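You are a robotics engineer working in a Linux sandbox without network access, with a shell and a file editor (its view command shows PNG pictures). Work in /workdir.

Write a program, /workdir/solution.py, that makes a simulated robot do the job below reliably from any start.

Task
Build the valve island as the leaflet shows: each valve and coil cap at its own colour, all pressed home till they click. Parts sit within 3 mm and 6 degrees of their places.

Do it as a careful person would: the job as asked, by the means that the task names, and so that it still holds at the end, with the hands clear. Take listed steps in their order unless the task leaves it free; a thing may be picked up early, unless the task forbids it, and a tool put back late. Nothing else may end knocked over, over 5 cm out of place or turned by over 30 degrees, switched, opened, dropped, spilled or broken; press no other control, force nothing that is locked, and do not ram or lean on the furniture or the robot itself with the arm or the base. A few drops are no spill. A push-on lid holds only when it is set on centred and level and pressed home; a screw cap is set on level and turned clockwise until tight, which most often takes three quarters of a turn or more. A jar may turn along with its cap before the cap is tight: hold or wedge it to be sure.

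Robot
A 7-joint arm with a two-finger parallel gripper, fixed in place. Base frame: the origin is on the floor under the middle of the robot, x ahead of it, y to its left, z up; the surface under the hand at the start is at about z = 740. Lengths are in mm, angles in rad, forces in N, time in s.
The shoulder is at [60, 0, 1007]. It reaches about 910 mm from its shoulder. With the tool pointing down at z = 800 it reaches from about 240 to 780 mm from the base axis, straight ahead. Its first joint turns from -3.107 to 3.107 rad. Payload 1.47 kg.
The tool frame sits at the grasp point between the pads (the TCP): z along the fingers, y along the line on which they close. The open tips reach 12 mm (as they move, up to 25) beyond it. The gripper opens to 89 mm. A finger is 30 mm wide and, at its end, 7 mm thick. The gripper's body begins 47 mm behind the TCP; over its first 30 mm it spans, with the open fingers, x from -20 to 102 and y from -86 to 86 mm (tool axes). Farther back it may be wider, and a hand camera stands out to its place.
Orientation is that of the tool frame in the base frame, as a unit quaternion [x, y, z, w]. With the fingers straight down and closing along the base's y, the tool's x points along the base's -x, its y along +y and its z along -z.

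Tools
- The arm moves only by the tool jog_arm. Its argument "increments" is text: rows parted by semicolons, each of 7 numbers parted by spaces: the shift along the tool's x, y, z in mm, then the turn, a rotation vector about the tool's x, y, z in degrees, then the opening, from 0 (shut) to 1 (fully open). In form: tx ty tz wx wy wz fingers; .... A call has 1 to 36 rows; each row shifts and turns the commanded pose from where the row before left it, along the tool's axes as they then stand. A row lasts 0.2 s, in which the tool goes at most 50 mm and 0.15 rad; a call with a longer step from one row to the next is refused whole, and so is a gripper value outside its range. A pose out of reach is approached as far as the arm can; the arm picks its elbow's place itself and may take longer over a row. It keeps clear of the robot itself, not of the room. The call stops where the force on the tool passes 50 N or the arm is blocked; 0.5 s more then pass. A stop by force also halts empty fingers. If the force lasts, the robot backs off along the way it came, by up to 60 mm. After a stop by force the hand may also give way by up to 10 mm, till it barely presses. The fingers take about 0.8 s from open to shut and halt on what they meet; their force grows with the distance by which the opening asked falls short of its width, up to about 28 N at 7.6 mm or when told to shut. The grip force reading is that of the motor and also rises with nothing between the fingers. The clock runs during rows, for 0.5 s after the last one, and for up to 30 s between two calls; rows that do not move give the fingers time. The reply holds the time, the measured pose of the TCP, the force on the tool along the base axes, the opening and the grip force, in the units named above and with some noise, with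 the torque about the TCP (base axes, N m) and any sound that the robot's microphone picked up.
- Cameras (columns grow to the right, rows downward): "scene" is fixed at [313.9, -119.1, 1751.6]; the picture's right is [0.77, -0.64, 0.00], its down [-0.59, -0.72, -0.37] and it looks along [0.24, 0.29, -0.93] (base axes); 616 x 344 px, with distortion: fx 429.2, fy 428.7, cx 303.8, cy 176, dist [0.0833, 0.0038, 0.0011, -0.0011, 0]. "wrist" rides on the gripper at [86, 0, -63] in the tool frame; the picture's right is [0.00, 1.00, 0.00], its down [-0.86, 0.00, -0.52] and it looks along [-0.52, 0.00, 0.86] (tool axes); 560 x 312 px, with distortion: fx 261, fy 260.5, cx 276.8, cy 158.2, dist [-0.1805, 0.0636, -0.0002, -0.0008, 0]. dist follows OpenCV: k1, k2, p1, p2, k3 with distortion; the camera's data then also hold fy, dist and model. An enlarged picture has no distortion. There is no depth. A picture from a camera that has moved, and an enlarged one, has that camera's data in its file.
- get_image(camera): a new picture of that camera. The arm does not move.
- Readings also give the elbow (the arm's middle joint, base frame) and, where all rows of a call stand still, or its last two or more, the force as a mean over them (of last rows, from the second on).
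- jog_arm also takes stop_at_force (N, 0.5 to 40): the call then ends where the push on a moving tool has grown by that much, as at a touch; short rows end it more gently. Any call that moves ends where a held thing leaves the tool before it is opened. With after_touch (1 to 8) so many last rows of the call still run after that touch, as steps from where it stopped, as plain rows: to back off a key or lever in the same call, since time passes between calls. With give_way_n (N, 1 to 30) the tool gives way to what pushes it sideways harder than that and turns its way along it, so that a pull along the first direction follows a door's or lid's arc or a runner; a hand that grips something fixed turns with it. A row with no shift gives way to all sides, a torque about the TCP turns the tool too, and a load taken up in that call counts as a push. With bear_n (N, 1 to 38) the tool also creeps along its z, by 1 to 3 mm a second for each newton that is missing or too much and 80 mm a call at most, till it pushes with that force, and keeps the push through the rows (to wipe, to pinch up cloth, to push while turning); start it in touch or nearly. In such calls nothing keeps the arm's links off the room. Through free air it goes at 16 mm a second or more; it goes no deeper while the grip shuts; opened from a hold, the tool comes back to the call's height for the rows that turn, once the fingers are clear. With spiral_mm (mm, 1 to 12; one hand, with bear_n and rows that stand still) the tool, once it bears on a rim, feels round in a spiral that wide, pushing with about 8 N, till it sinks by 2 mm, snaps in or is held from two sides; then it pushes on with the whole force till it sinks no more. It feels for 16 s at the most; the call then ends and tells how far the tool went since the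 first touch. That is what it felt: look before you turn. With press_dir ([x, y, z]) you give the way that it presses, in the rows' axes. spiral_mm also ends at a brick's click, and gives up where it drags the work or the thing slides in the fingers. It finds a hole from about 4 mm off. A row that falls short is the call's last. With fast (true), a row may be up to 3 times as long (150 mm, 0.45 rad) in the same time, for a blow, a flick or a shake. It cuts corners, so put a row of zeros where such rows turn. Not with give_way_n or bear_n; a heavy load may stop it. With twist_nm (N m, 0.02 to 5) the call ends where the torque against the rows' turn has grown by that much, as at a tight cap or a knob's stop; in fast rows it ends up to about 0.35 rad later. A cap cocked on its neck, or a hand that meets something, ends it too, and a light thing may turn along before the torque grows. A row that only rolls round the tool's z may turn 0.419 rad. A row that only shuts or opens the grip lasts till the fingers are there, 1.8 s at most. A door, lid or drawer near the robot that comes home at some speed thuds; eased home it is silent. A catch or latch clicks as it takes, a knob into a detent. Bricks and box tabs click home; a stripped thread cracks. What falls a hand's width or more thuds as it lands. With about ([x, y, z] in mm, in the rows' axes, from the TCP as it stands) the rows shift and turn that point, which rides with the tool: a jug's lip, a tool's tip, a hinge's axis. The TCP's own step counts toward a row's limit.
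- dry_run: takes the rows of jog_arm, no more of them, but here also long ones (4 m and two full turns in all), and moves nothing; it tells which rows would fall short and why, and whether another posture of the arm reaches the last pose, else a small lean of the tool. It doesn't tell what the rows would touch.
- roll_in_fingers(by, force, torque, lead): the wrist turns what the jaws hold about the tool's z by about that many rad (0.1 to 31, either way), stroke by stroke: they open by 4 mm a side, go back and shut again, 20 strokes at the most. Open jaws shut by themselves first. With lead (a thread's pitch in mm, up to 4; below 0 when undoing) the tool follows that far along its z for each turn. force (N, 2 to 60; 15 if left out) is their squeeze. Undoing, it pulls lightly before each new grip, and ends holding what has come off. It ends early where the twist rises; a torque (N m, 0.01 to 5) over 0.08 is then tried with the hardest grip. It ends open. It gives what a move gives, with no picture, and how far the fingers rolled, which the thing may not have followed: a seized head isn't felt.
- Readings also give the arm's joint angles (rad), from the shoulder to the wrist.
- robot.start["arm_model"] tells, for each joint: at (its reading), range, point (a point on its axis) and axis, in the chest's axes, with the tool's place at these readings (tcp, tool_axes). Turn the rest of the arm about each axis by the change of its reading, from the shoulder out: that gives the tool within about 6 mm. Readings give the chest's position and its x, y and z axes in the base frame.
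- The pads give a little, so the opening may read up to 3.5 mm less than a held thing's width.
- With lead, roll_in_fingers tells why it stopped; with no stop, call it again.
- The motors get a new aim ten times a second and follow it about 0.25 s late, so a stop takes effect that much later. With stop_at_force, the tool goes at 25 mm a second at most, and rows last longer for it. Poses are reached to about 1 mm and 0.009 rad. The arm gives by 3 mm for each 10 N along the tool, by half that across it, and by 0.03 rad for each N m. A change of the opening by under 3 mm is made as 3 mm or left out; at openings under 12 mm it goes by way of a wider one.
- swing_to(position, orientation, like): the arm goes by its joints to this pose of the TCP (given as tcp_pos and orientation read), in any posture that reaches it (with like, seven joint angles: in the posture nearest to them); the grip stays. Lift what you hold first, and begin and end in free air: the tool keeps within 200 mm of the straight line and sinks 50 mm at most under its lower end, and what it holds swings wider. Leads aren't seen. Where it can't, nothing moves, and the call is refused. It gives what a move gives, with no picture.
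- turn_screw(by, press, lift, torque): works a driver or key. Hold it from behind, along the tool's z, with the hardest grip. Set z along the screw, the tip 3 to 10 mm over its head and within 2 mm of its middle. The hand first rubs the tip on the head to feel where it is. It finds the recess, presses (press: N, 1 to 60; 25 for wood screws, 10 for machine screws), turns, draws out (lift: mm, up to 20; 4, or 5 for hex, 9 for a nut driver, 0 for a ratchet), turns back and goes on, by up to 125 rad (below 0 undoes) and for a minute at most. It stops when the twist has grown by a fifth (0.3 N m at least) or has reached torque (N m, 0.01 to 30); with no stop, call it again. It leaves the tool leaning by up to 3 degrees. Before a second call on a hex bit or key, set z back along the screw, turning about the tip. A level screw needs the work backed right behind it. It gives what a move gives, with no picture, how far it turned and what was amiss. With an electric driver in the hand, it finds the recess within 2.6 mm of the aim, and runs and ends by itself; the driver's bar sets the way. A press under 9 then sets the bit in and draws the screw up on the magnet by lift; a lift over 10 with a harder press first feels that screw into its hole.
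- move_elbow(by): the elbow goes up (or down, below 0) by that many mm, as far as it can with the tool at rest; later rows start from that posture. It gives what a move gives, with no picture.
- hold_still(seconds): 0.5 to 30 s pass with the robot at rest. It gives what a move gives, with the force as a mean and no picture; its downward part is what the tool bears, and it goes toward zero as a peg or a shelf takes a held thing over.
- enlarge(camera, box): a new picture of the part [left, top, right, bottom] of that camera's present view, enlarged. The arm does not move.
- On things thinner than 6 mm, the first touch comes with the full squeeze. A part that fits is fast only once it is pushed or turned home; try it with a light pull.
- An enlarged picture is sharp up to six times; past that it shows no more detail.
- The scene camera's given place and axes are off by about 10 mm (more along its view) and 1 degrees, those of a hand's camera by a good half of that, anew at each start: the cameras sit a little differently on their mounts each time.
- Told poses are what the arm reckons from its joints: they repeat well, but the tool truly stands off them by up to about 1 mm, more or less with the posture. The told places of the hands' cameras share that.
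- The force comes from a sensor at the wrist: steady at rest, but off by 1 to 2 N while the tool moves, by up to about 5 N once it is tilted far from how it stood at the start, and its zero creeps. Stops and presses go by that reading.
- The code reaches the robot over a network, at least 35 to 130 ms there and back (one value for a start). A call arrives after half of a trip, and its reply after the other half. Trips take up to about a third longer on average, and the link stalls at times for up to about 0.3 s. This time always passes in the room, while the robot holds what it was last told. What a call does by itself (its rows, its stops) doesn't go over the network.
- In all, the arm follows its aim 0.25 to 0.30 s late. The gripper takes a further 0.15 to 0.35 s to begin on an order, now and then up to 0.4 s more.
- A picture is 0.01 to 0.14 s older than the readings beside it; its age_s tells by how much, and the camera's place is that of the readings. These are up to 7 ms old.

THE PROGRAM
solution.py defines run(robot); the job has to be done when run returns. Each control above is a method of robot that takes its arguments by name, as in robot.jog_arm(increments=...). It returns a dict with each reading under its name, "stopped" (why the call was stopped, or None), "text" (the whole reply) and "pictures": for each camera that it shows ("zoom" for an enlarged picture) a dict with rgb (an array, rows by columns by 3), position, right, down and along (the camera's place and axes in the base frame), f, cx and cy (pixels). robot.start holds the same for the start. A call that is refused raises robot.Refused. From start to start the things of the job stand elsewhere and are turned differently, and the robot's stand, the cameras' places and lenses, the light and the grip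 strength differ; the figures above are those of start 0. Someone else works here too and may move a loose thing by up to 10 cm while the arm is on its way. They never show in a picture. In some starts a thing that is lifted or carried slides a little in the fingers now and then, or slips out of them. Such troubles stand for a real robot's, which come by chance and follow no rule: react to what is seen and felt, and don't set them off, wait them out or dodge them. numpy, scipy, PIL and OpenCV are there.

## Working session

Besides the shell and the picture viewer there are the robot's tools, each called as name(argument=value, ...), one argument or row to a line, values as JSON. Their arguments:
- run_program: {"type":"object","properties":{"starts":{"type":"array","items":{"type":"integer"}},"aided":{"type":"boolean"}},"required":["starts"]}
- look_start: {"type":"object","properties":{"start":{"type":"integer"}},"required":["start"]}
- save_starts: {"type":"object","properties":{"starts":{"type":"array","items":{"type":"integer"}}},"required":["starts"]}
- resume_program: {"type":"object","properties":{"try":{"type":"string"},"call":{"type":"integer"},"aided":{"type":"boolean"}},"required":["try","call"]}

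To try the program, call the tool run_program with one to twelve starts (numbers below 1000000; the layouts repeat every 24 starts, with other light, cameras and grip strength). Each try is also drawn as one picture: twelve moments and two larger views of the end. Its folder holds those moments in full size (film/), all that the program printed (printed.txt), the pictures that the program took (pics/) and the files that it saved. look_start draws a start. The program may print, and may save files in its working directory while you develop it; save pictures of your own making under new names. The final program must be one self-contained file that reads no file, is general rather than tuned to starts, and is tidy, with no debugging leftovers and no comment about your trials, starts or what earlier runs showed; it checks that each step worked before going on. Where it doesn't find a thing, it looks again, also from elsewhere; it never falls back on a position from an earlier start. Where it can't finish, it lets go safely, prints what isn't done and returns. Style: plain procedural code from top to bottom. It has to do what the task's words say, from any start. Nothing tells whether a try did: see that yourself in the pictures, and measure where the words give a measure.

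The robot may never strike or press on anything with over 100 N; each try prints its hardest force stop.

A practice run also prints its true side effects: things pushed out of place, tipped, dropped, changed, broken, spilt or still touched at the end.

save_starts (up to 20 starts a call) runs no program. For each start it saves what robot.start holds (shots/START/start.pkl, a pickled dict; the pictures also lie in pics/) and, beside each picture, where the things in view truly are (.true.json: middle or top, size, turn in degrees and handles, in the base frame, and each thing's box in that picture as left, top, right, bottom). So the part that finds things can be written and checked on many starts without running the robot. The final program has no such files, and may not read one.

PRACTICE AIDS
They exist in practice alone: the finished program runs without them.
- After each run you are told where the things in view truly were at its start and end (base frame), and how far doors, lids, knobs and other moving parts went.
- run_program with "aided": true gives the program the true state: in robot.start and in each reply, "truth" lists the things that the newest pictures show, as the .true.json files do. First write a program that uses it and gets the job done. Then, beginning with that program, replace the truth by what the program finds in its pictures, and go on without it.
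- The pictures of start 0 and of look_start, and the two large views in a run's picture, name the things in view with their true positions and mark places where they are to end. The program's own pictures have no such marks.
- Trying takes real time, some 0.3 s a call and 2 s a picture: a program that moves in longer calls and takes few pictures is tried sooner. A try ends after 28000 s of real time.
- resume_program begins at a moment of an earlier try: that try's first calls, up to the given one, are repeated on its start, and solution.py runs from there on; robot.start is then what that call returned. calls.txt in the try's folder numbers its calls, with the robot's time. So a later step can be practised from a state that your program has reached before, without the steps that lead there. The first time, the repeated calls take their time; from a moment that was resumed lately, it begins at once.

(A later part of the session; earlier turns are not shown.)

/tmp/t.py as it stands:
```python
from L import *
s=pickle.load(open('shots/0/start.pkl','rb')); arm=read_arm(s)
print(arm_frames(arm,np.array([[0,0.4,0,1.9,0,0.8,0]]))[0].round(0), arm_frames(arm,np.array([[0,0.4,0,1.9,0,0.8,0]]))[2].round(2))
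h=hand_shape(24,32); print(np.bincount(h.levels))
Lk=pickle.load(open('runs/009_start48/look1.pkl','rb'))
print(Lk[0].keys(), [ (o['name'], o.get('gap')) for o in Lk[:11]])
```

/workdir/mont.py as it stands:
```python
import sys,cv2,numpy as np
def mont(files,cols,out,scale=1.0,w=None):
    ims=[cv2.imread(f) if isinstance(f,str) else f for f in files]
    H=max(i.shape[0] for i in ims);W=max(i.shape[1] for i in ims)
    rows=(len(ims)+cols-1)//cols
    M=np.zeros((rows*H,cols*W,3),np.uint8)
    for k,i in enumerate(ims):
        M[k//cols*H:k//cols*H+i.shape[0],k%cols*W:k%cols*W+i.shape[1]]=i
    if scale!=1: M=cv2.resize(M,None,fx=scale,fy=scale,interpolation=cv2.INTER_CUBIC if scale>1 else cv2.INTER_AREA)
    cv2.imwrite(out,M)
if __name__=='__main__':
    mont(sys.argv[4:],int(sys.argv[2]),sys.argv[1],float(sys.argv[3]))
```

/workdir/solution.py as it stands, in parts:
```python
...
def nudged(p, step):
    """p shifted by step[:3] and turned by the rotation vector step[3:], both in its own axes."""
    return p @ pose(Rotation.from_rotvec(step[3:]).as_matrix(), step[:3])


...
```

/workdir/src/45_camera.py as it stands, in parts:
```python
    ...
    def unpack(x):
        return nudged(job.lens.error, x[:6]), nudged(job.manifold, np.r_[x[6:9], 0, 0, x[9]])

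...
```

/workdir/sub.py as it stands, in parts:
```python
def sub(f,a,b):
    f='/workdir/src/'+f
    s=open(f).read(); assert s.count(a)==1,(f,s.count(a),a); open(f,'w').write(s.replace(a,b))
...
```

```bash
cd /workdir && cat src/35_room.py src/40_move.py
```

```text
# ---------------------------------------------------------------- the hand's shape and the room around it

FULL_GAP = 88.8
CLEARANCES = (1, 4, 8, 18, 70)
TIGHT, ROOMY, BODY, SWING, LINK = range(5)
MAP_CORNER, MAP_SIZE = np.array([-520, -330]), np.array([1160, 640])
SKY = 2000.0


def tip_reach(gap):
    """How far the fingertips stand beyond the TCP. The fingers swing on parallel links."""
    return np.sqrt(55 ** 2 - (gap / 2 - 9) ** 2) - 30.3


@cache
def hand_shape(shut, opened):
    """The hand in the tool's frame, with all that its fingers sweep between two gaps."""
    def slab(side, *outline):
        return solid([(s * x, side * y, z) for x, y, z in outline for s in (-1, 1)], "hand")

    inner, outer, tip, back = shut / 2, opened / 2, tip_reach(shut), tip_reach(opened) - 38
    fingers = [slab(side, (15, inner, tip), (15, outer + 7, tip), (15, inner, back), (15, outer + 7, back),
                    (9, outer + 13, tip - 9), (9, outer + 18, back)) for side in (-1, 1)]
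    links = [slab(side, (14, inner + 2, back), (14, outer + 18, back), (15, outer + 50, back - 24),
                  (15, outer + 50, back - 42), (15, 12, -50), (15, 45, -95))
             for side in (-1, 1)]
    body = [solid([*grid((-22, 22), (-46, 46), (-47,)), *grid((-35, 35), (-50, 50), (-90, -155))], "hand"),
            block("hand", (-55, -30), (-17, 17), (-125, -80)),
            block("hand", (72, 104), (-24, 24), (-100, -61)),
            solid([*grid((72, 104), (-14, 14), (-98,)), *grid((30,), (-14, 14), (-110, -155))], "hand"),
            lathe("hand", [(-155, 90), (-225, 90)], sides=8)]
    fine, rough = shape(fingers, 2.4), shape(links + body, 7)
    fine, rough = [np.concatenate([s.corners, s.edges.at, s.faces.at]) for s in (fine, rough)]
    return Bag(fingers=fingers + links, solids=fingers + links + body, points=np.concatenate([fine, rough]),
               levels=np.repeat([TIGHT, BODY], [len(fine), len(rough)]))


def make_room(job, heights, foreign):
    """The height map (1 mm cells in the manifold's frame), grown by each of the clearances."""
    def grown(layer, radius):
        return cv2.dilate(layer, cv2.getStructuringElement(cv2.MORPH_ELLIPSE, (2 * radius + 1,) * 2))

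    layers = [grown(heights, CLEARANCES[TIGHT])]
    for level in (ROOMY, BODY):
        layers.append(grown(layers[-1], CLEARANCES[level] - CLEARANCES[level - 1]))
    layers.append(grown(grown(layers[-1], 5), 5))
    layers = [np.maximum(layer + clearance, foreign) for layer, clearance in zip(layers, CLEARANCES)]
    wider = CLEARANCES[LINK] - CLEARANCES[SWING]
    layers.append(cv2.dilate(layers[-1], np.ones((2 * wider + 1,) * 2, np.uint8)) + wider)
    return Bag(layers=np.array(layers, np.float32),
               to_cells=shifted(inverse(job.manifold), [*(0.5 - MAP_CORNER), 0]))


def intrusion(room, poses, points, levels):
    """For each pose, how far it has to rise till all its points are clear (below 0: they are)."""
    frames = (room.to_cells @ poses)[:, :3].astype(np.float32)
    points = np.c_[points, np.ones(len(points))].astype(np.float32)
    out = np.zeros(len(frames))
    for first in range(0, len(frames), 400):
        x, y, z = np.swapaxes(frames[first:first + 400], 0, 1) @ points.T
        x, y = (np.clip(v, 0, size - 1).astype(np.int32) for v, size in zip((x, y), MAP_SIZE))
        out[first:first + 400] = (room.layers.take((levels * MAP_SIZE[0] + x) * MAP_SIZE[1] + y) - z).max(1)
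    return out


def arm_is_clear(job, room, joints):
    """Whether the forearm and the wrist keep off the room, for a stack of postures."""
    points, _, _ = arm_frames(job.arm, joints)
    elbow, wrist, flange = points[:, 3], points[:, 5], points[:, 6]
    along = [elbow + share * (wrist - elbow) for share in np.linspace(0, 1, 6)] + [flange]
    places = pose(place=np.stack(along, 1).reshape(-1, 3))
    return (intrusion(room, places, np.zeros((1, 3)), LINK).reshape(len(joints), -1) < 0).all(1)


# ---------------------------------------------------------------- moving

def note(job, reply):
    """Takes in the readings of a reply."""
    job.tool = pose(Rotation.from_quat(reply["orientation"]).as_matrix(), reply["tcp_pos"])
    job.joints = np.array(reply["joint angles"])
    job.gap, job.reply = reply["finger_gap"], reply
    job.clicks += "snap" in reply["text"] or "click" in reply["text"]
    return reply


def jog(job, steps, **options):
    rows = [[*step[:3], *np.degrees(step[3:]), job.opening] for step in steps]
    text = ";".join(" ".join(f"{value:.4f}" for value in row) for row in rows)
    return note(job, job.robot.jog_arm(increments=text, **options))


def set_gap(job, gap):
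    job.opening = float(np.clip(gap / FULL_GAP, 0, 1))
    jog(job, np.zeros((1, 6)))


def glide(job, goal, guard=None, row=30.0):
    """Straight on from the commanded pose to goal. False if a touch of guard newtons ended it early."""
    start, whole = job.aim, step_between(job.aim, goal)
    length = np.linalg.norm(whole[:3])
    count = int(np.clip(max(length / row, np.linalg.norm(whole[3:]) / 0.1) + 1, 1, 36))
    way = [nudged(start, whole * share) for share in np.linspace(0, 1, count + 1)]
    options = {"stop_at_force": guard} if guard else {}
    stopped = jog(job, [step_between(a, b) for a, b in zip(way, way[1:])], **options)["stopped"]
    share = step_between(start, job.tool)[:3] @ whole[:3] / max(length, 1) ** 2 if stopped else 1
    job.aim = nudged(start, whole * share)
    return not stopped


def postures(job, room, goals):
    """For each tool pose the best posture that keeps off the room, and its cost (inf: there is none)."""
    joints, costs = np.zeros((len(goals), 7)), np.full(len(goals), np.inf)
    bearing = np.arctan2(goals[:, 1, 3], goals[:, 0, 3])
    for swivel in (0, 0.7, -0.7):
        open_ = np.flatnonzero(np.isinf(costs))
        if len(open_):
            seeds = np.tile([0, 0.3, swivel, 1.6, 0, 1.2, 0], (len(open_), 1))
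            seeds[:, 0] = bearing[open_] - 0.7 * swivel
            seeds[:, 6] = bearing[open_] - np.arctan2(goals[open_, 0, 1], -goals[open_, 1, 1])
            joints[open_], good = solve_joints(job.arm, goals[open_], seeds, swivel)
            if room is not None:
                good &= arm_is_clear(job, room, joints[open_])
            costs[open_[good]] = 0.5 * abs(swivel) + 0.02 * (joints[open_[good]][:, [4, 6]] ** 2).sum(1)
    return joints, costs


def outline_points(job):
    """Points on the hand and on what it holds, in the tool's frame."""
    gap = round(job.gap / 4) * 4
    points = hand_shape(gap, gap).points
    return points if job.held is None else np.concatenate([points, carry(job.in_hand, job.held.kind.rough.faces.at)])


def way_is_free(job, start, end):
    joints = np.linspace(start, end, int(np.abs(end - start).max() / 0.025) + 2)
    lift = intrusion(job.room, arm_frames(job.arm, joints)[2], outline_points(job), SWING)
    return lift.max() < 2 and arm_is_clear(job, job.room, joints).all()


def swing(job, joints, goal=None):
    """Along the straight way in joint space to a posture; in halves where the tool would stray far."""
    way = arm_frames(job.arm, np.linspace(job.joints, joints, 15))[2]
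    places, goal = way[:, :3, 3], way[-1] if goal is None else goal
    stray = np.linalg.norm(places - np.linspace(places[0], places[-1], 15), axis=1).max()
    if stray > 130 or places[:, 2].min() < min(places[0, 2], places[-1, 2]) - 30:
        swing(job, (job.joints + joints) / 2)
    try:
        reply = job.robot.swing_to(position=goal[:3, 3].tolist(), like=joints.tolist(),
                                   orientation=Rotation.from_matrix(goal[:3, :3]).as_quat().tolist())
    except job.robot.Refused as refusal:
        raise Stuck(f"a swing was refused: {refusal}")
    job.aim = goal
    if note(job, reply)["stopped"]:
        job.aim = job.tool
        raise Stuck(f"a swing was stopped: {reply['stopped']}")


def travel(job, goal, joints):
    """Through free air to a tool pose, by the lowest way that keeps off the room."""
    def detours(tool, posture):
        inward = -unit(tool[:3, 3] * [1, 1, 0]) * max(0, np.linalg.norm(tool[:2, 3]) - 450)
        poses = shifted(tool, np.array([50 * Z, 110 * Z, 60 * Z + inward / 2, 180 * Z + inward]))
        found, good = solve_joints(job.arm, poses, posture)
        return [(0, [])] + [(k + 1, [found[k]]) for k in np.flatnonzero(good)]

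    (joints,), (good,) = solve_joints(job.arm, goal[None], joints)
    if not good:
        raise Stuck("the pose is out of reach")
    ways = [(a + b, [job.joints, *first, *last, joints])
            for a, first in detours(job.tool, job.joints) for b, last in detours(goal, joints)]
    for _, way in sorted(ways, key=lambda entry: entry[0]):
        if all(way_is_free(job, a, b) for a, b in zip(way, way[1:])):
            for posture in way[1:-1]:
                swing(job, posture)
            return swing(job, joints, goal)
    raise Stuck("no free way leads there")
```

```bash
cd /workdir && cat src/45_camera.py; cat /tmp/main.py; cat L.py sub.py
```

```text
# ---------------------------------------------------------------- the wrist camera

def told_pose(picture):
    axes = np.array([picture["right"], picture["down"], picture["along"]]).T
    return pose(Rotation.from_matrix(axes).as_matrix(), picture["position"])


def project(view, points):
    seen = carry(inverse(view.pose), points)
    return seen[..., :2] / np.maximum(seen[..., 2:], 1e-3) * view.f + view.centre


def on_level(view, pixels, level):
    """Where the rays through these pixels meet a height."""
    rays = np.c_[(pixels - view.centre) / view.f, np.ones(len(pixels))] @ view.pose[:3, :3].T
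    return view.pose[:3, 3] + rays * ((level - view.pose[2, 3]) / rays[:, 2:])


def sample(image, pixels, outside=0):
    """The image at these pixels (rows of columns of x, y), interpolated."""
    return cv2.remap(image, np.asarray(pixels, np.float32), None, cv2.INTER_LINEAR, borderValue=(outside,) * 4)


def photograph(job, box):
    """An enlarged picture, free of distortion, of a part of the wrist camera's view."""
    picture = job.robot.enlarge(camera="wrist", box=[int(round(b)) for b in box])["pictures"]["zoom"]
    told = told_pose(picture)
    return Bag(rgb=picture["rgb"], f=picture["f"], centre=np.array([picture["cx"], picture["cy"]]), told=told,
               pose=told @ job.lens.error, tool=job.tool, gap=job.gap)


def photograph_of(job, point, radius):
    lens = job.lens
    seen = carry(inverse(job.tool @ lens.mount @ lens.error), point)
    centre = cv2.projectPoints(seen[None], np.zeros(3), np.zeros(3), lens.matrix, lens.distortion)[0].ravel()
    half = lens.size * np.clip(radius / seen[2] * lens.matrix[0, 0] / lens.size[1], 1 / 12, 1 / 2)
    centre = np.clip(centre, half, lens.size - half)
    return photograph(job, [*(centre - half), *(centre + half)])


def poses_to_look(job, eye, point, downs):
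    """Tool poses that put the camera at eye, aimed at point, with the picture's down toward these headings."""
    along = point - eye
    camera = pose(frame_along(along, np.cross(heading(downs), along)), eye)
    return camera @ inverse(job.lens.mount @ job.lens.error)


def look_from(job, eye, point, downs):
    """Brings the camera to eye, in the first of the turns that can be reached."""
    goals = poses_to_look(job, eye, point, np.array(downs, float))
    joints, costs = postures(job, job.room, goals)
    clear = intrusion(job.room, goals, outline_points(job), SWING) < 0
    for k in np.flatnonzero(clear & np.isfinite(costs))[:2]:
        with suppress(Stuck):
            travel(job, goals[k], joints[k])
            return True
    return False


# ---------------------------------------------------------------- finding the manifold

def dark_spots(view, size):
    """The middles of round dark spots up to this many pixels across."""
    grey = cv2.GaussianBlur(cv2.cvtColor(view.rgb, cv2.COLOR_RGB2GRAY).astype(np.float32), (0, 0), 0.7)
    around = cv2.morphologyEx(grey, cv2.MORPH_CLOSE, cv2.getStructuringElement(cv2.MORPH_ELLIPSE, (size | 1,) * 2))
    _, labels, boxes, centres = cv2.connectedComponentsWithStats((grey < 0.6 * around).astype(np.uint8))
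    spots = []
    for k, (left, top, width, height, area) in list(enumerate(boxes))[1:]:
        if area >= 5 and min(left, top, grey.shape[1] - left - width, grey.shape[0] - top - height) > 0:
            pixels = np.argwhere(labels[top:top + height, left:left + width] == k)
            spread = np.linalg.eigvalsh(np.cov(pixels.T, bias=True) + np.eye(2) / 12)
            if spread[0] > 0.25 * spread[1] and area > 0.93 * 4 * np.pi * np.sqrt(spread.prod()):
                spots.append(centres[k])
    return np.reshape(spots, (-1, 2))


def match_holes(view):
    """The manifold's pose if its pattern of holes shows in the view, else None."""
    level = NOMINAL_TABLE + MANIFOLD_HEIGHT
    spots = dark_spots(view, int(16 * view.f / (view.pose[2, 3] - level)))
    seen, pattern = on_level(view, spots, level) @ [1, 1j, 0], HOLES @ [1, 1j, 0]
    best, found = 8.5, None
    for a, b in np.argwhere(np.abs(np.abs(seen[:, None] - seen) / 88 - 1) < 0.1):
        scale = (seen[b] - seen[a]) / 88
        for origin in seen[a] - pattern[:4] * scale:
            misses = np.abs((origin + pattern * scale)[:, None] - seen).min(1)
            score = np.maximum(0, 1 - (misses / 5) ** 2).sum()
            if score > best:
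                best, found = score, pose(turn(Z, np.degrees(np.angle(scale))), (origin.real, origin.imag, level))
    return found


def find_manifold(job):
    """Looks round the table from high up and close to the robot."""
    for reach, bearing in grid((570, 660, 440), (0, -35, -65, 30, 60, -95)):
        eye, point = heading(bearing) * 520 + Z * (NOMINAL_TABLE + 390), heading(bearing) * reach + Z * NOMINAL_TABLE
        goals = poses_to_look(job, eye, point, np.array([bearing + 180]))
        joints, costs = postures(job, None, goals)
        with suppress(Stuck):
            if np.isinf(costs[0]):
                continue
            swing(job, joints[0], goals[0])
            job.manifold = match_holes(photograph(job, job.lens.size[[0, 1, 0, 1]] * [0.12, 0, 0.88, 0.76]))
            if job.manifold is not None:
                return
    raise Stuck("the manifold is nowhere in sight")


def calibrate(job, views, height):
    """Fits the camera's true place on the hand and the manifold's pose to the holes in these views."""
    def unpack(x):
        return nudged(job.lens.error, x[:6]), nudged(job.manifold, np.r_[x[6:9], 0, 0, x[9]])

    def misses(x):
        error, manifold = unpack(x)
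        out = [x[:3] / 30, x[3:6] / 0.05, [0 if height is None else 5 * (manifold[2, 3] - height)]]
        for view, holes, pixels in pairs:
            view.pose = view.told @ error
            size = np.linalg.norm(view.pose[:3, 3] - manifold[:3, 3]) / view.f
            out.append((project(view, carry(manifold, holes)) - pixels).ravel() * size)
        return np.concatenate(out)

    spots = [dark_spots(v, int(18 * v.f / np.linalg.norm(v.pose[:3, 3] - job.manifold[:3, 3]))) for v in views]
    x = np.zeros(10)
    for leeway in (35, 3):
        pairs, (error, manifold) = [], unpack(x)
        for view, pixels in zip(views, spots):
            view.pose = view.told @ error
            apart = on_level(view, pixels, manifold[2, 3]) - carry(manifold, HOLES)[:, None]
            shifts = apart[np.linalg.norm(apart, axis=2) < leeway]
            if len(shifts):
                gaps = np.linalg.norm(apart - shifts[:, None, None], axis=3)
                gaps = gaps[np.argmin(np.minimum(gaps.min(2), 10).sum(1))]
                near = gaps.min(1) < min(8, leeway)
                if near.sum() >= 6:
                    pairs.append((view, HOLES[near], pixels[gaps.argmin(1)[near]]))
        if len(pairs) < 5:
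            raise Stuck("the manifold's holes show in too few pictures")
        x = least_squares(misses, x, loss="soft_l1", f_scale=0.3, x_scale="jac").x
    DEBUG('cal', x.round(4).tolist(), [len(p[1]) for p in pairs], misses(x)[6:].std().round(3))
    job.lens.error, job.manifold = unpack(x)


def feel_height(job):
    """The height at which the shut fingertips meet the manifold's top, or None."""
    set_gap(job, 0)
    goals = job.manifold @ pose(frame_along(-Z, heading(np.array([90, 45, 135]))), Z * (tip_reach(0) + 90))
    joints, costs = postures(job, job.room, goals)
    travel(job, goals[costs.argmin()], joints[costs.argmin()])
    above = job.aim
    touched = glide(job, shifted(above, -80 * Z), guard=5) and not glide(job, shifted(above, -98 * Z), guard=2, row=1.5)
    height = job.tool[2, 3] - tip_reach(0)
    DEBUG('touch', touched, height, job.manifold[2, 3], job.reply['contact_force'])
    glide(job, above)
    return height if touched and abs(height - job.manifold[2, 3]) < 4 else None


def survey(job):
    """Pictures of the whole work place, from the free space over the manifold; they also calibrate the camera."""
    x, y = np.indices(MAP_SIZE) + MAP_CORNER[:, None, None]
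    unknown = np.where((x < -350) | (x > 420) | (y > 150), np.where(x < -350, SKY, 280), 60).astype(np.float32)
    job.room = make_room(job, unknown, unknown)
    front = bearing_of(-job.manifold[:3, 1])
    middle, close_ups, tiles = job.manifold[:3, 3], [], []
    for eye, down in (((0, 50, 230), 0), ((-120, -10, 210), 80), ((0, -150, 250), 0), ((120, -10, 210), -80)):
        if look_from(job, carry(job.manifold, eye), middle, front + down + np.array([0, 25, -25])):
            close_ups.append(photograph_of(job, middle, 90))
    for x, y in ((260, 40), (30, 40), (-200, 40), (-200, -160), (30, -160), (260, -160)):
        eye = carry(job.manifold, (x, y, 370))
        if look_from(job, eye, eye - 400 * Z, front + np.array([0, 25, -25, 50, -50])):
            close_ups.append(photograph_of(job, middle, 100))
            for corner in grid((0, 0.46), (0, 0.46)):
                tiles.append(photograph(job, np.r_[corner, corner + 0.54] * job.lens.size[[0, 1, 0, 1]]))
    job.cal = close_ups
    calibrate(job, close_ups, None)
    calibrate(job, close_ups, feel_height(job))
    for view in tiles:
        view.pose = view.told @ job.lens.error
    return tiles


def begin(robot):
    """The job's state at the start."""
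    job = Bag(robot=robot, arm=read_arm(robot.start), clicks=0, held=None, in_hand=None, parts=[],
              opening=1.0, random=np.random.default_rng(0))
    note(job, robot.start)
    job.aim = job.tool
    picture = robot.start["pictures"]["wrist"]
    matrix = np.array([[picture["f"], 0, picture["cx"]], [0, picture["fy"], picture["cy"]], [0, 0, 1]])
    job.lens = Bag(matrix=matrix, distortion=np.array(picture["dist"], float), error=np.eye(4),
                   size=np.array(picture["rgb"].shape[1::-1], float), mount=inverse(job.tool) @ told_pose(picture))
    return job

import pickle
def DEBUG(*a): print(*[np.round(x,1) if isinstance(x,float) else x for x in a]) if a[0]!='cal' else None
class Spy:
    def __init__(s, r): s.r = r; s.truth = {}
    def __getattr__(s, n):
        a = getattr(s.r, n)
        if n != 'enlarge': return a
        def f(**k):
            out = a(**k)
            t = out.get('truth') or []
            for x in (t['things'] if isinstance(t, dict) else t): s.truth[(x['name'], tuple(x['centre']))] = x
            return out
        return f
def run(robot):
    robot = Spy(robot)
    job = begin(robot)
    find_manifold(job)
    tiles = survey(job)
    print(len(tiles), job.manifold[:3, 3].round(1), bearing_of(job.manifold[:3, 0]).round(2))
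    pickle.dump(dict(tiles=tiles, cal=job.cal, M=job.manifold, lens=job.lens, arm=job.arm, truth=list(robot.truth.values()), joints=job.joints, tool=job.tool), open('log.pkl', 'wb'))
import glob,pickle,time,sys
from mont import mont
def DEBUG(*a): print(*a)
for f in sorted(glob.glob('/workdir/src/[0-9]*.py')): exec(compile(open(f).read(),f,'exec'))
def draw_solids(im,view,placed,solids,col=(255,0,255),s=1):
    for b in solids:
        h=cv2.convexHull((((project(view,carry(placed,b.corners))+.5)*s-.5)*16).astype(np.int32))
        cv2.polylines(im,[h],True,col,1,cv2.LINE_AA,4)
    return im
def sub(f,a,b):
    f='/workdir/src/'+f
    s=open(f).read(); assert s.count(a)==1,(f,s.count(a),a); open(f,'w').write(s.replace(a,b))
def between(f,a,b,new):
    f='/workdir/src/'+f
    s=open(f).read(); i=s.index(a); j=s.index(b,i+1) if b else len(s); open(f,'w').write(s[:i]+new+s[j:])
```

```bash
cd /workdir && cat t.py; echo ------; cat fit0.py; echo -----; cat meas.py; echo ----; cat mont.py; cat tr.py; cat /tmp/exp_lib.py | head -60
```

```text
from meas import *
exec(open('fit0.py').read())
for k in V:
    for v in V[k]: prepare(v)
def valve(w=23.6,l=53.6,h=28,z0=0.2,pl=9,d1=5.6,d2=9.5,ys=10,ds=8,hs=54.5,dt=5.6,ht=63,yf=-17,df=12.5,hf=32,db=9,hb=36,c=1):
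    return shape([block('body',(-w/2,w/2),(-l/2,l/2),(z0,h)),lathe('brass',[(-pl,d1-2*c),(-pl+c,d1),(1,d1)],(0,-16,0)),lathe('brass',[(-pl,d2-2*c),(-pl+c,d2),(1,d2)],(0,16,0)),
      lathe('steel',[(26,ds),(hs,ds),(hs+.7,ds-1.4)],(0,ys,0)),lathe('steel',[(hs,dt),(ht-.8,dt),(ht,dt-1.6)],(0,ys,0)),lathe('brass',[(26,df),(hf,df)],(0,yf,0),sides=6),lathe('navy',[(26,db),(hb,db)],(0,yf,0))],1.0)
import inspect
def defaults(f): return {k:float(v.default)+0.013 for k,v in inspect.signature(f).parameters.items()}
P=defaults(valve); m=valve(**P)
Rb=np.c_[np.cross(heading(113+180),heading(23)),heading(113+180),heading(23)]
sets=[[refine(m,pose(Rb,np.array([410,277,752])-Rb@[0,0,27]),V['blue']),V['blue']],[refine(m,pose(turn(Z,-90),[599,409,760]),V['red']),V['red']]]
m=measure(valve,P,list(P),sets)
for s in sets: print(s[0][:3].round(2).tolist())
ims=[draw(m,s[0],v,300) for s in sets for v in s[1][:3]]
def sil(pl=9,dp=8,c=1,dh=17.3,hh=7,d1=14.5,d2=12.5,h=26,ht=27,d3=10.5):
    return shape([lathe('brass',[(-pl,dp-2*c),(-pl+c,dp),(1,dp)]),lathe('brass',[(0,dh),(hh,dh)],sides=6),lathe('bronze',[(6,d1),(h,d2),(ht,d3)])],1.0)
P=defaults(sil); m=sil(**P); R=frame_along(heading(46)-Z*.07,Z)
sets=[[refine(m,pose(R,np.array([504,47,747.5])-R@[0,0,9]),V['sil']),V['sil']]]
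m=measure(sil,P,list(P),sets); ims+=[draw(m,s[0],v,300) for s in sets for v in s[1]]; print(sets[0][0][:3].round(2).tolist())
def elb(pl=9,dp=10,c=1,dh=19.5,hh=6,db=16,h=26,ht=28,d3=12,zo=20,do=13.5,lo=20.5,dr=12,lr=23):
    return shape([lathe('brass',[(-pl,dp-2*c),(-pl+c,dp),(1,dp)]),lathe('brass',[(0,dh),(hh,dh)],sides=6),lathe('black',[(5,db),(h,db),(ht,d3)]),lathe('black',[(0,do),(lo,do)],(0,0,zo),-Y),lathe('blue',[(10,dr),(lr,dr)],(0,0,zo),-Y)],1.0)
P=defaults(elb); m=elb(**P); R=frame_along(heading(183),-Z if 0 else Z); 
if (R@-Y)[1]<0: R=R@turn(Z,180)
sets=[[refine(m,pose(R,np.array([615,275.5,748.5])),V['elbow'][:1]+V['elbow'][3:]),V['elbow'][:1]+V['elbow'][3:]]]
m=measure(elb,P,list(P),sets); ims+=[draw(m,s[0],v,300) for s in sets for v in s[1]]; print(sets[0][0][:3].round(2).tolist())
mont(ims,4,'v/a.png',0.8)
------
def prepare(view):
    log = np.log(view.rgb.astype(np.float32) + 10)
    light = log.mean(2, keepdims=True)
    image = cv2.GaussianBlur(light + 1.5 * (log - light), (0, 0), 1.0)
    gx, gy = cv2.Sobel(image, -1, 1, 0, scale=1 / 8), cv2.Sobel(image, -1, 0, 1, scale=1 / 8)
    lin = cv2.GaussianBlur(view.rgb.astype(np.float32)/100, (0, 0), 1.0)
    gx, gy = cv2.Sobel(lin, -1, 1, 0, scale=1 / 8), cv2.Sobel(lin, -1, 0, 1, scale=1 / 8)
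    view.tensor = np.dstack([(gx * gx - gy * gy).mean(2), (2 * gx * gy).mean(2)])
    return view

def sample(image, pixels):
    pixels = np.asarray(pixels, np.float32)
    return cv2.remap(image, pixels.reshape(len(pixels), -1, 2), None, cv2.INTER_LINEAR).reshape(pixels.shape[:-1] + image.shape[2:])

def seen_edges(model, placed, view):
    e = model.edges
    eye = carry(inverse(placed), view.pose[:3, 3])
    facing = np.einsum("nk,nsk->ns", eye - e.at, e.sides) > 0
    outline = facing[:, 0] != facing[:, 1]
    k = np.flatnonzero(outline | facing.all(1) & ((e.sides[:, 0] * e.sides[:, 1]).sum(1) < 0.85))
    k = k[~hidden(model.solids, e.at[k], eye)]
    return k, outline[k]

def matches(model, placed, view, reach):
    k, outline = seen_edges(model, placed, view)
    e = model.edges
    uv = project(view, carry(placed, e.at[k]))
    t = project(view, carry(placed, e.at[k] + e.along[k])) - uv
    w = np.linalg.norm(t, axis=1) * e.length[k]
    n = unit(t[:, ::-1] * [1, -1])
    s = np.arange(-reach, reach + 1)
    J = sample(view.tensor, uv[:, None] + s[:, None] * n[:, None])
    g = np.sqrt(np.maximum(0, J[..., 0] * (n[:, :1] ** 2 - n[:, 1:] ** 2) + J[..., 1] * 2 * n[:, :1] * n[:, 1:]))
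    peak = (g[:, 1:-1] >= g[:, :-2]) & (g[:, 1:-1] > g[:, 2:])
    q = peak * (g / (g + 0.03) * np.exp(-2 * (s / reach) ** 2))[:, 1:-1]
    i = q.argmax(1) + 1; r = np.arange(len(k))
    a, b, c = g[r, i - 1], g[r, i], g[r, i + 1]
    off = s[i] + np.clip(0.5 * (c - a) / np.maximum(2 * b - a - c, 1e-6), -.5, .5)
    return k, uv, n, off, q.max(1) * w

def refine(model, placed, views, reaches=(14, 10, 8, 6, 4, 3, 3)):
    for reach in reaches:
        H = np.diag([1e-3] * 3 + [1.] * 3); b = np.zeros(6)
        for v in views:
            k, uv, n, off, w = matches(model, placed, v, reach)
            P = model.edges.at[k]
            J = np.stack([((project(v, carry(nudged(placed, d), P)) - uv) * n).sum(1) / 1e-4 for d in np.eye(6) * 1e-4], 1)
            w = w / (1 + (off / (reach / 3)) ** 2)
            H += J.T @ (J * w[:, None]); b += J.T @ (w * off)
        placed = nudged(placed, np.linalg.solve(H, b))
    return placed

def draw(model, placed, v, half=None, scale=2, im=None):
    k, _ = seen_edges(model, placed, v)
    if im is None: im = cv2.resize(v.rgb[:, :, ::-1], None, fx=scale, fy=scale, interpolation=cv2.INTER_CUBIC)
    e = model.edges
    a, b = [(project(v, carry(placed, e.at[k] + s * e.along[k] * e.length[k, None])) + .5) * scale - .5 for s in (-.25, .25)]
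    for p, q in zip(a, b): cv2.line(im, tuple((p * 16).astype(int).tolist()), tuple((q * 16).astype(int).tolist()), (255, 0, 255), 1, cv2.LINE_AA, 4)
    if half:
        c = (project(v, carry(placed, model.middle)) * scale).astype(int)
        im = cv2.getRectSubPix(im, (2 * half, 2 * half), (float(c[0]), float(c[1])))
    return im

def measure(make, params, free, sets, rounds=5):
    """sets: list of [pose, views]"""
    for it in range(rounds):
        model = make(**params)
        rows = []
        d = {}
        for name in free:
            m2 = make(**{**params, name: params[name] + 1e-3})
            if m2.edges.at.shape != model.edges.at.shape or np.abs(m2.edges.at - model.edges.at).max() > 0.01:
                from scipy.spatial import cKDTree
                dist, j = cKDTree(m2.edges.at).query(model.edges.at)
                d[name] = (m2.edges.at[j] - model.edges.at) * (dist < 0.01)[:, None] / 1e-3
            else: d[name] = (m2.edges.at - model.edges.at) / 1e-3
        nv = sum(len(s[1]) for s in sets)
        N = len(free) + 6 * len(sets) + 2 * nv
        H = np.eye(N) * 1.0; b = np.zeros(N); iv = 0
        for i, s in enumerate(sets):
            for v in s[1]:
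                reach = 6 if it < 2 else 3
                k, uv, n, off, w = matches(model, s[0], v, reach)
                P = model.edges.at[k]; J = np.zeros((len(k), N))
                for j, name in enumerate(free): J[:, j] = ((project(v, carry(s[0], P + d[name][k] * 1e-3)) - uv) * n).sum(1) / 1e-3
                for j, dd in enumerate(np.eye(6) * 1e-4): J[:, len(free) + 6 * i + j] = ((project(v, carry(nudged(s[0], dd), P)) - uv) * n).sum(1) / 1e-4
                o = len(free) + 6 * len(sets) + 2 * iv; J[:, o:o + 2] = n; iv += 1
                w = w / (1 + (off / (reach / 3)) ** 2)
                H += J.T @ (J * w[:, None]); b += J.T @ (w * off)
        x = np.linalg.solve(H, b); iv = 0
        for j, name in enumerate(free): params[name] += x[j]
        for i, s in enumerate(sets):
            s[0] = nudged(s[0], x[len(free) + 6 * i:][:6])
            for v in s[1]:
                o = len(free) + 6 * len(sets) + 2 * iv; v.centre = v.centre + x[o:o + 2]; iv += 1
    print({k: round(float(v), 2) for k, v in params.items()})
    return make(**params)
-----
import pickle
from mont import mont
for f in ('10_base','15_solids','20_tmp','30_arm','40_tmp'): exec(open(f'src/{f}.py').read())
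D=pickle.load(open('runs/011_start0/log.pkl','rb'))
L=pickle.load(open('runs/007_start0/look0.pkl','rb'))
V={}
for o in L:
    z=o['z']; V.setdefault(o['name'],[]).append(Bag(pose=told_pose(z)@D['err'],f=z['f'],centre=np.array([z['cx'],z['cy']]),rgb=z['rgb']))
def rect(v,P,xs,ys,s=10,g=5):
    u,w=np.meshgrid(np.arange(xs[0],xs[1],1/s),np.arange(ys[1],ys[0],-1/s))
    uv=project(v,carry(P,np.c_[u.ravel(),w.ravel(),0*u.ravel()])).astype(np.float32).reshape(*u.shape,2)
    im=cv2.remap(v.rgb[:,:,::-1].copy(),uv[...,0],uv[...,1],cv2.INTER_CUBIC); im=(255*(im/255.)**0.7).astype(np.uint8)
    o=im.copy()
    for a in range(int(np.ceil(xs[0]/g))*g,xs[1],g):
        cv2.line(o,(int((a-xs[0])*s),0),(int((a-xs[0])*s),9999),(0,255,255),1); cv2.putText(im,str(a),(int((a-xs[0])*s),12),0,.4,(0,0,255))
    for a in range(int(np.ceil(ys[0]/g))*g,ys[1],g):
        cv2.line(o,(0,int((ys[1]-a)*s)),(9999,int((ys[1]-a)*s)),(0,255,255),1); cv2.putText(im,str(a),(0,int((ys[1]-a)*s)),0,.4,(0,0,255))
    return cv2.addWeighted(im,.7,o,.3,0)
if __name__=='__main__':
    ims=[rect(V['blue'][4],pose(turn(Z,23-90),[410,277,752]),(-35,35),(-38,38),9),
     rect(V['elbow'][0],pose(turn(Z,90),[604,281,748.5]),(-25,25),(-25,25),13),
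     rect(V['sil'][2],pose(turn(Z,136-90),[504,47,747]),(-25,25),(-25,25),13),
     rect(V['coil'][0],pose(turn(Z,163),[674,-2,766]),(-25,25),(-25,25),13),
     rect(V['cap'][0],pose(turn(Z,0),[664,91,754]),(-25,25),(-25,25),13),
     rect(V['man'][1],D['M'],(55,135),(-50,50),6.5)]
    mont(ims,3,'v/a.png')
----
import sys,cv2,numpy as np
def mont(files,cols,out,scale=1.0,w=None):
    ims=[cv2.imread(f) if isinstance(f,str) else f for f in files]
    H=max(i.shape[0] for i in ims);W=max(i.shape[1] for i in ims)
    rows=(len(ims)+cols-1)//cols
    M=np.zeros((rows*H,cols*W,3),np.uint8)
    for k,i in enumerate(ims):
        M[k//cols*H:k//cols*H+i.shape[0],k%cols*W:k%cols*W+i.shape[1]]=i
    if scale!=1: M=cv2.resize(M,None,fx=scale,fy=scale,interpolation=cv2.INTER_CUBIC if scale>1 else cv2.INTER_AREA)
    cv2.imwrite(out,M)
if __name__=='__main__':
    mont(sys.argv[4:],int(sys.argv[2]),sys.argv[1],float(sys.argv[3]))
import json,sys
for s in list(range(15,26))+[48]:
    T={}
    for c in ('scene','wrist'):
        for t in json.load(open(f'shots/{s}/pics/000_{c}.true.json'))['things']:
            T[(t['name'],tuple(t['centre']))]=t
    print('--',s)
    for k in sorted(T):
        t=T[k]
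        if t['name'].split()[-1] in ('barrel',): continue
        print(' ',t['name'][:14],[int(x) for x in t['centre']],'y',int(t['yaw']),'t',t['tilt'],[int(x) for x in t['foot_top_z']],end=';')
    print()

import pickle
def rows_to(a, b, opening, step=40, turn_step=0.13):
    d = step_between(a, b)
    n = int(max(1, np.ceil(np.linalg.norm(d[:3]) / step), np.ceil(np.linalg.norm(d[3:]) / turn_step)))
    ps = [nudged(a, d * k / n) for k in range(n + 1)]
    return [[*s[:3], *np.degrees(s[3:]), opening] for s in (step_between(p, q) for p, q in zip(ps, ps[1:]))]
def jog(job, rows, tag='', **kw):
    r = note(job, job.robot.jog_arm(increments=";".join(" ".join(f"{v:.4f}" for v in row) for row in rows), **kw))
    if tag: print(tag, '|', short(r))
    job.log.append((tag, r['text']))
    return r
def line(job, goal, op, tag='', step=40, **kw):
    return jog(job, rows_to(job.tool, goal, op, step), tag, **kw)
def pic(job, name, dist=0):
    job.log.append((name, snap_at(job, carry(job.tool, [0, 0, 25]), 50)))
def down(place, yaw_x):
    return pose(frame_along(-Z, heading(yaw_x)), place)

def short(r):
    return f"{r['tcp_pos']} F{r.get('mean force', r['contact_force'])} gap {r['finger_gap']} " + ' ; '.join(l for l in r['text'].split('\n') if not l.startswith(('clock','tcp_pos','orient','contact_f','mean f','torque','finger_','joint','elbow','chest')))[:260]
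def err(job, t):
    d = step_between(t, job.tool); return np.r_[d[:3], np.degrees(d[3:])].round(2).tolist()
def resume(robot):
    job = Bag(robot=robot, log=[], lens_error=np.eye(4)); note(job, robot.start)
    job.mount = pose(frame_along([-0.517,0,0.856], Y), [86.3,0,-64.4])
    job.lens = Bag(matrix=np.array([[261,0,276.8],[0,260.5,158.2],[0,0,1]]), dist=np.array([-0.1805,0.0636,0,0,0]), size=np.array([560.,312]))
    return job

def line(job, goal, op, tag='', step=40, **kw):
    r = jog(job, rows_to(job.cmd, goal, op, step), tag, **kw)
    job.cmd = job.tool.copy() if r['stopped'] else goal
    return r
def goto(job, goal):
    go(job, goal[None]); job.cmd = goal
def transfer(job, P, G, T, w, name, lift=100, depth=14, bear=30):
    g = P @ G; t = T @ G
    op = (w + 14) / 89
    line(job, shifted(job.cmd, Z * (930 - job.cmd[2, 3])), op)
    goto(job, shifted(g, Z * 120))
    line(job, nudged(g, np.r_[0, 0, -40, 0, 0, 0]), op, stop_at_force=10); pic(job, name + ' pre')
    line(job, g, op, name + ' down', stop_at_force=10)
    jog(job, [[0,0,0,0,0,0,0]], 'shut')
    line(job, shifted(g, Z * 130), 0); pic(job, name + ' held')
    goto(job, shifted(t, Z * 110))
    line(job, shifted(t, Z * depth), 0, stop_at_force=10); pic(job, name + ' hover'); print(err(job, t))
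    line(job, shifted(t, Z * -2), 0, 'touch', step=4, stop_at_force=4); print((job.tool[:3,3]-t[:3,3]).round(1))
    d = job.tool[:3, :3].T @ -Z
    jog(job, [[0]*7]*3, 'spiral', bear_n=bear, spiral_mm=4, press_dir=d.round(4).tolist()); print((job.tool[:3,3]-t[:3,3]).round(1)); job.cmd = job.tool.copy()
    pic(job, name + ' in')
    jog(job, [[0,0,0,0,0,0,(w+8)/89]], 'open')
    line(job, nudged(job.cmd, np.r_[0, 0, -60, 0, 0, 0]), (w+8)/89, stop_at_force=10); pic(job, name + ' end')
    pickle.dump(job.log, open('log.pkl', 'wb'))
def grip(point, approach, cam, tip=25):
    R = frame_along(approach, cam)
    return pose(R, np.array(point) - R[:, 2] * tip)
```

View /workdir/start0/pics/000_scene.png

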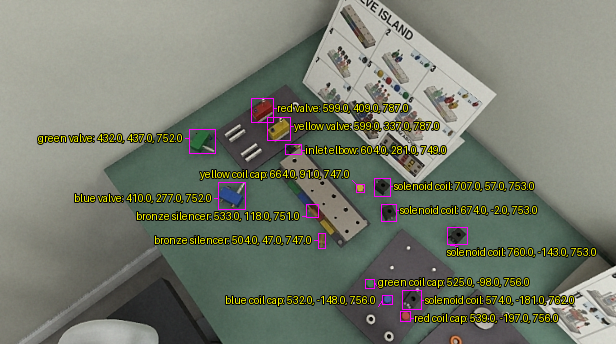

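```bash
cd /workdir && python3 - <<'E'
from sub import *
sub('35_room.py','- 30.3','- 30.0')
sub('45_camera.py','''nudged(job.manifold, np.r_[x[6:9], 0, 0, x[9]])

''','''nudged(job.manifold, np.r_[x[6:8], rise(x), 0, 0, x[9]])

''')
sub('45_camera.py','''    def unpack(x):
        return nudged(job.lens.error, x[:6]), nudged(job.manifold, np.r_[x[6:8], rise(x), 0, 0, x[9]])
''','''    def unpack(x):
        rise = x[8] if height is None else height - job.manifold[2, 3]
        return nudged(job.lens.error, x[:6]), nudged(job.manifold, np.r_[x[6:8], rise, 0, 0, x[9]])
''')
sub('45_camera.py','''[0 if height is None else 5 * (manifold[2, 3] - height)]]''','''x[8:9] / 50]''')
E
cat src/[0-9]*.py /tmp/main.py > solution.py
```

```text
(no output)
```

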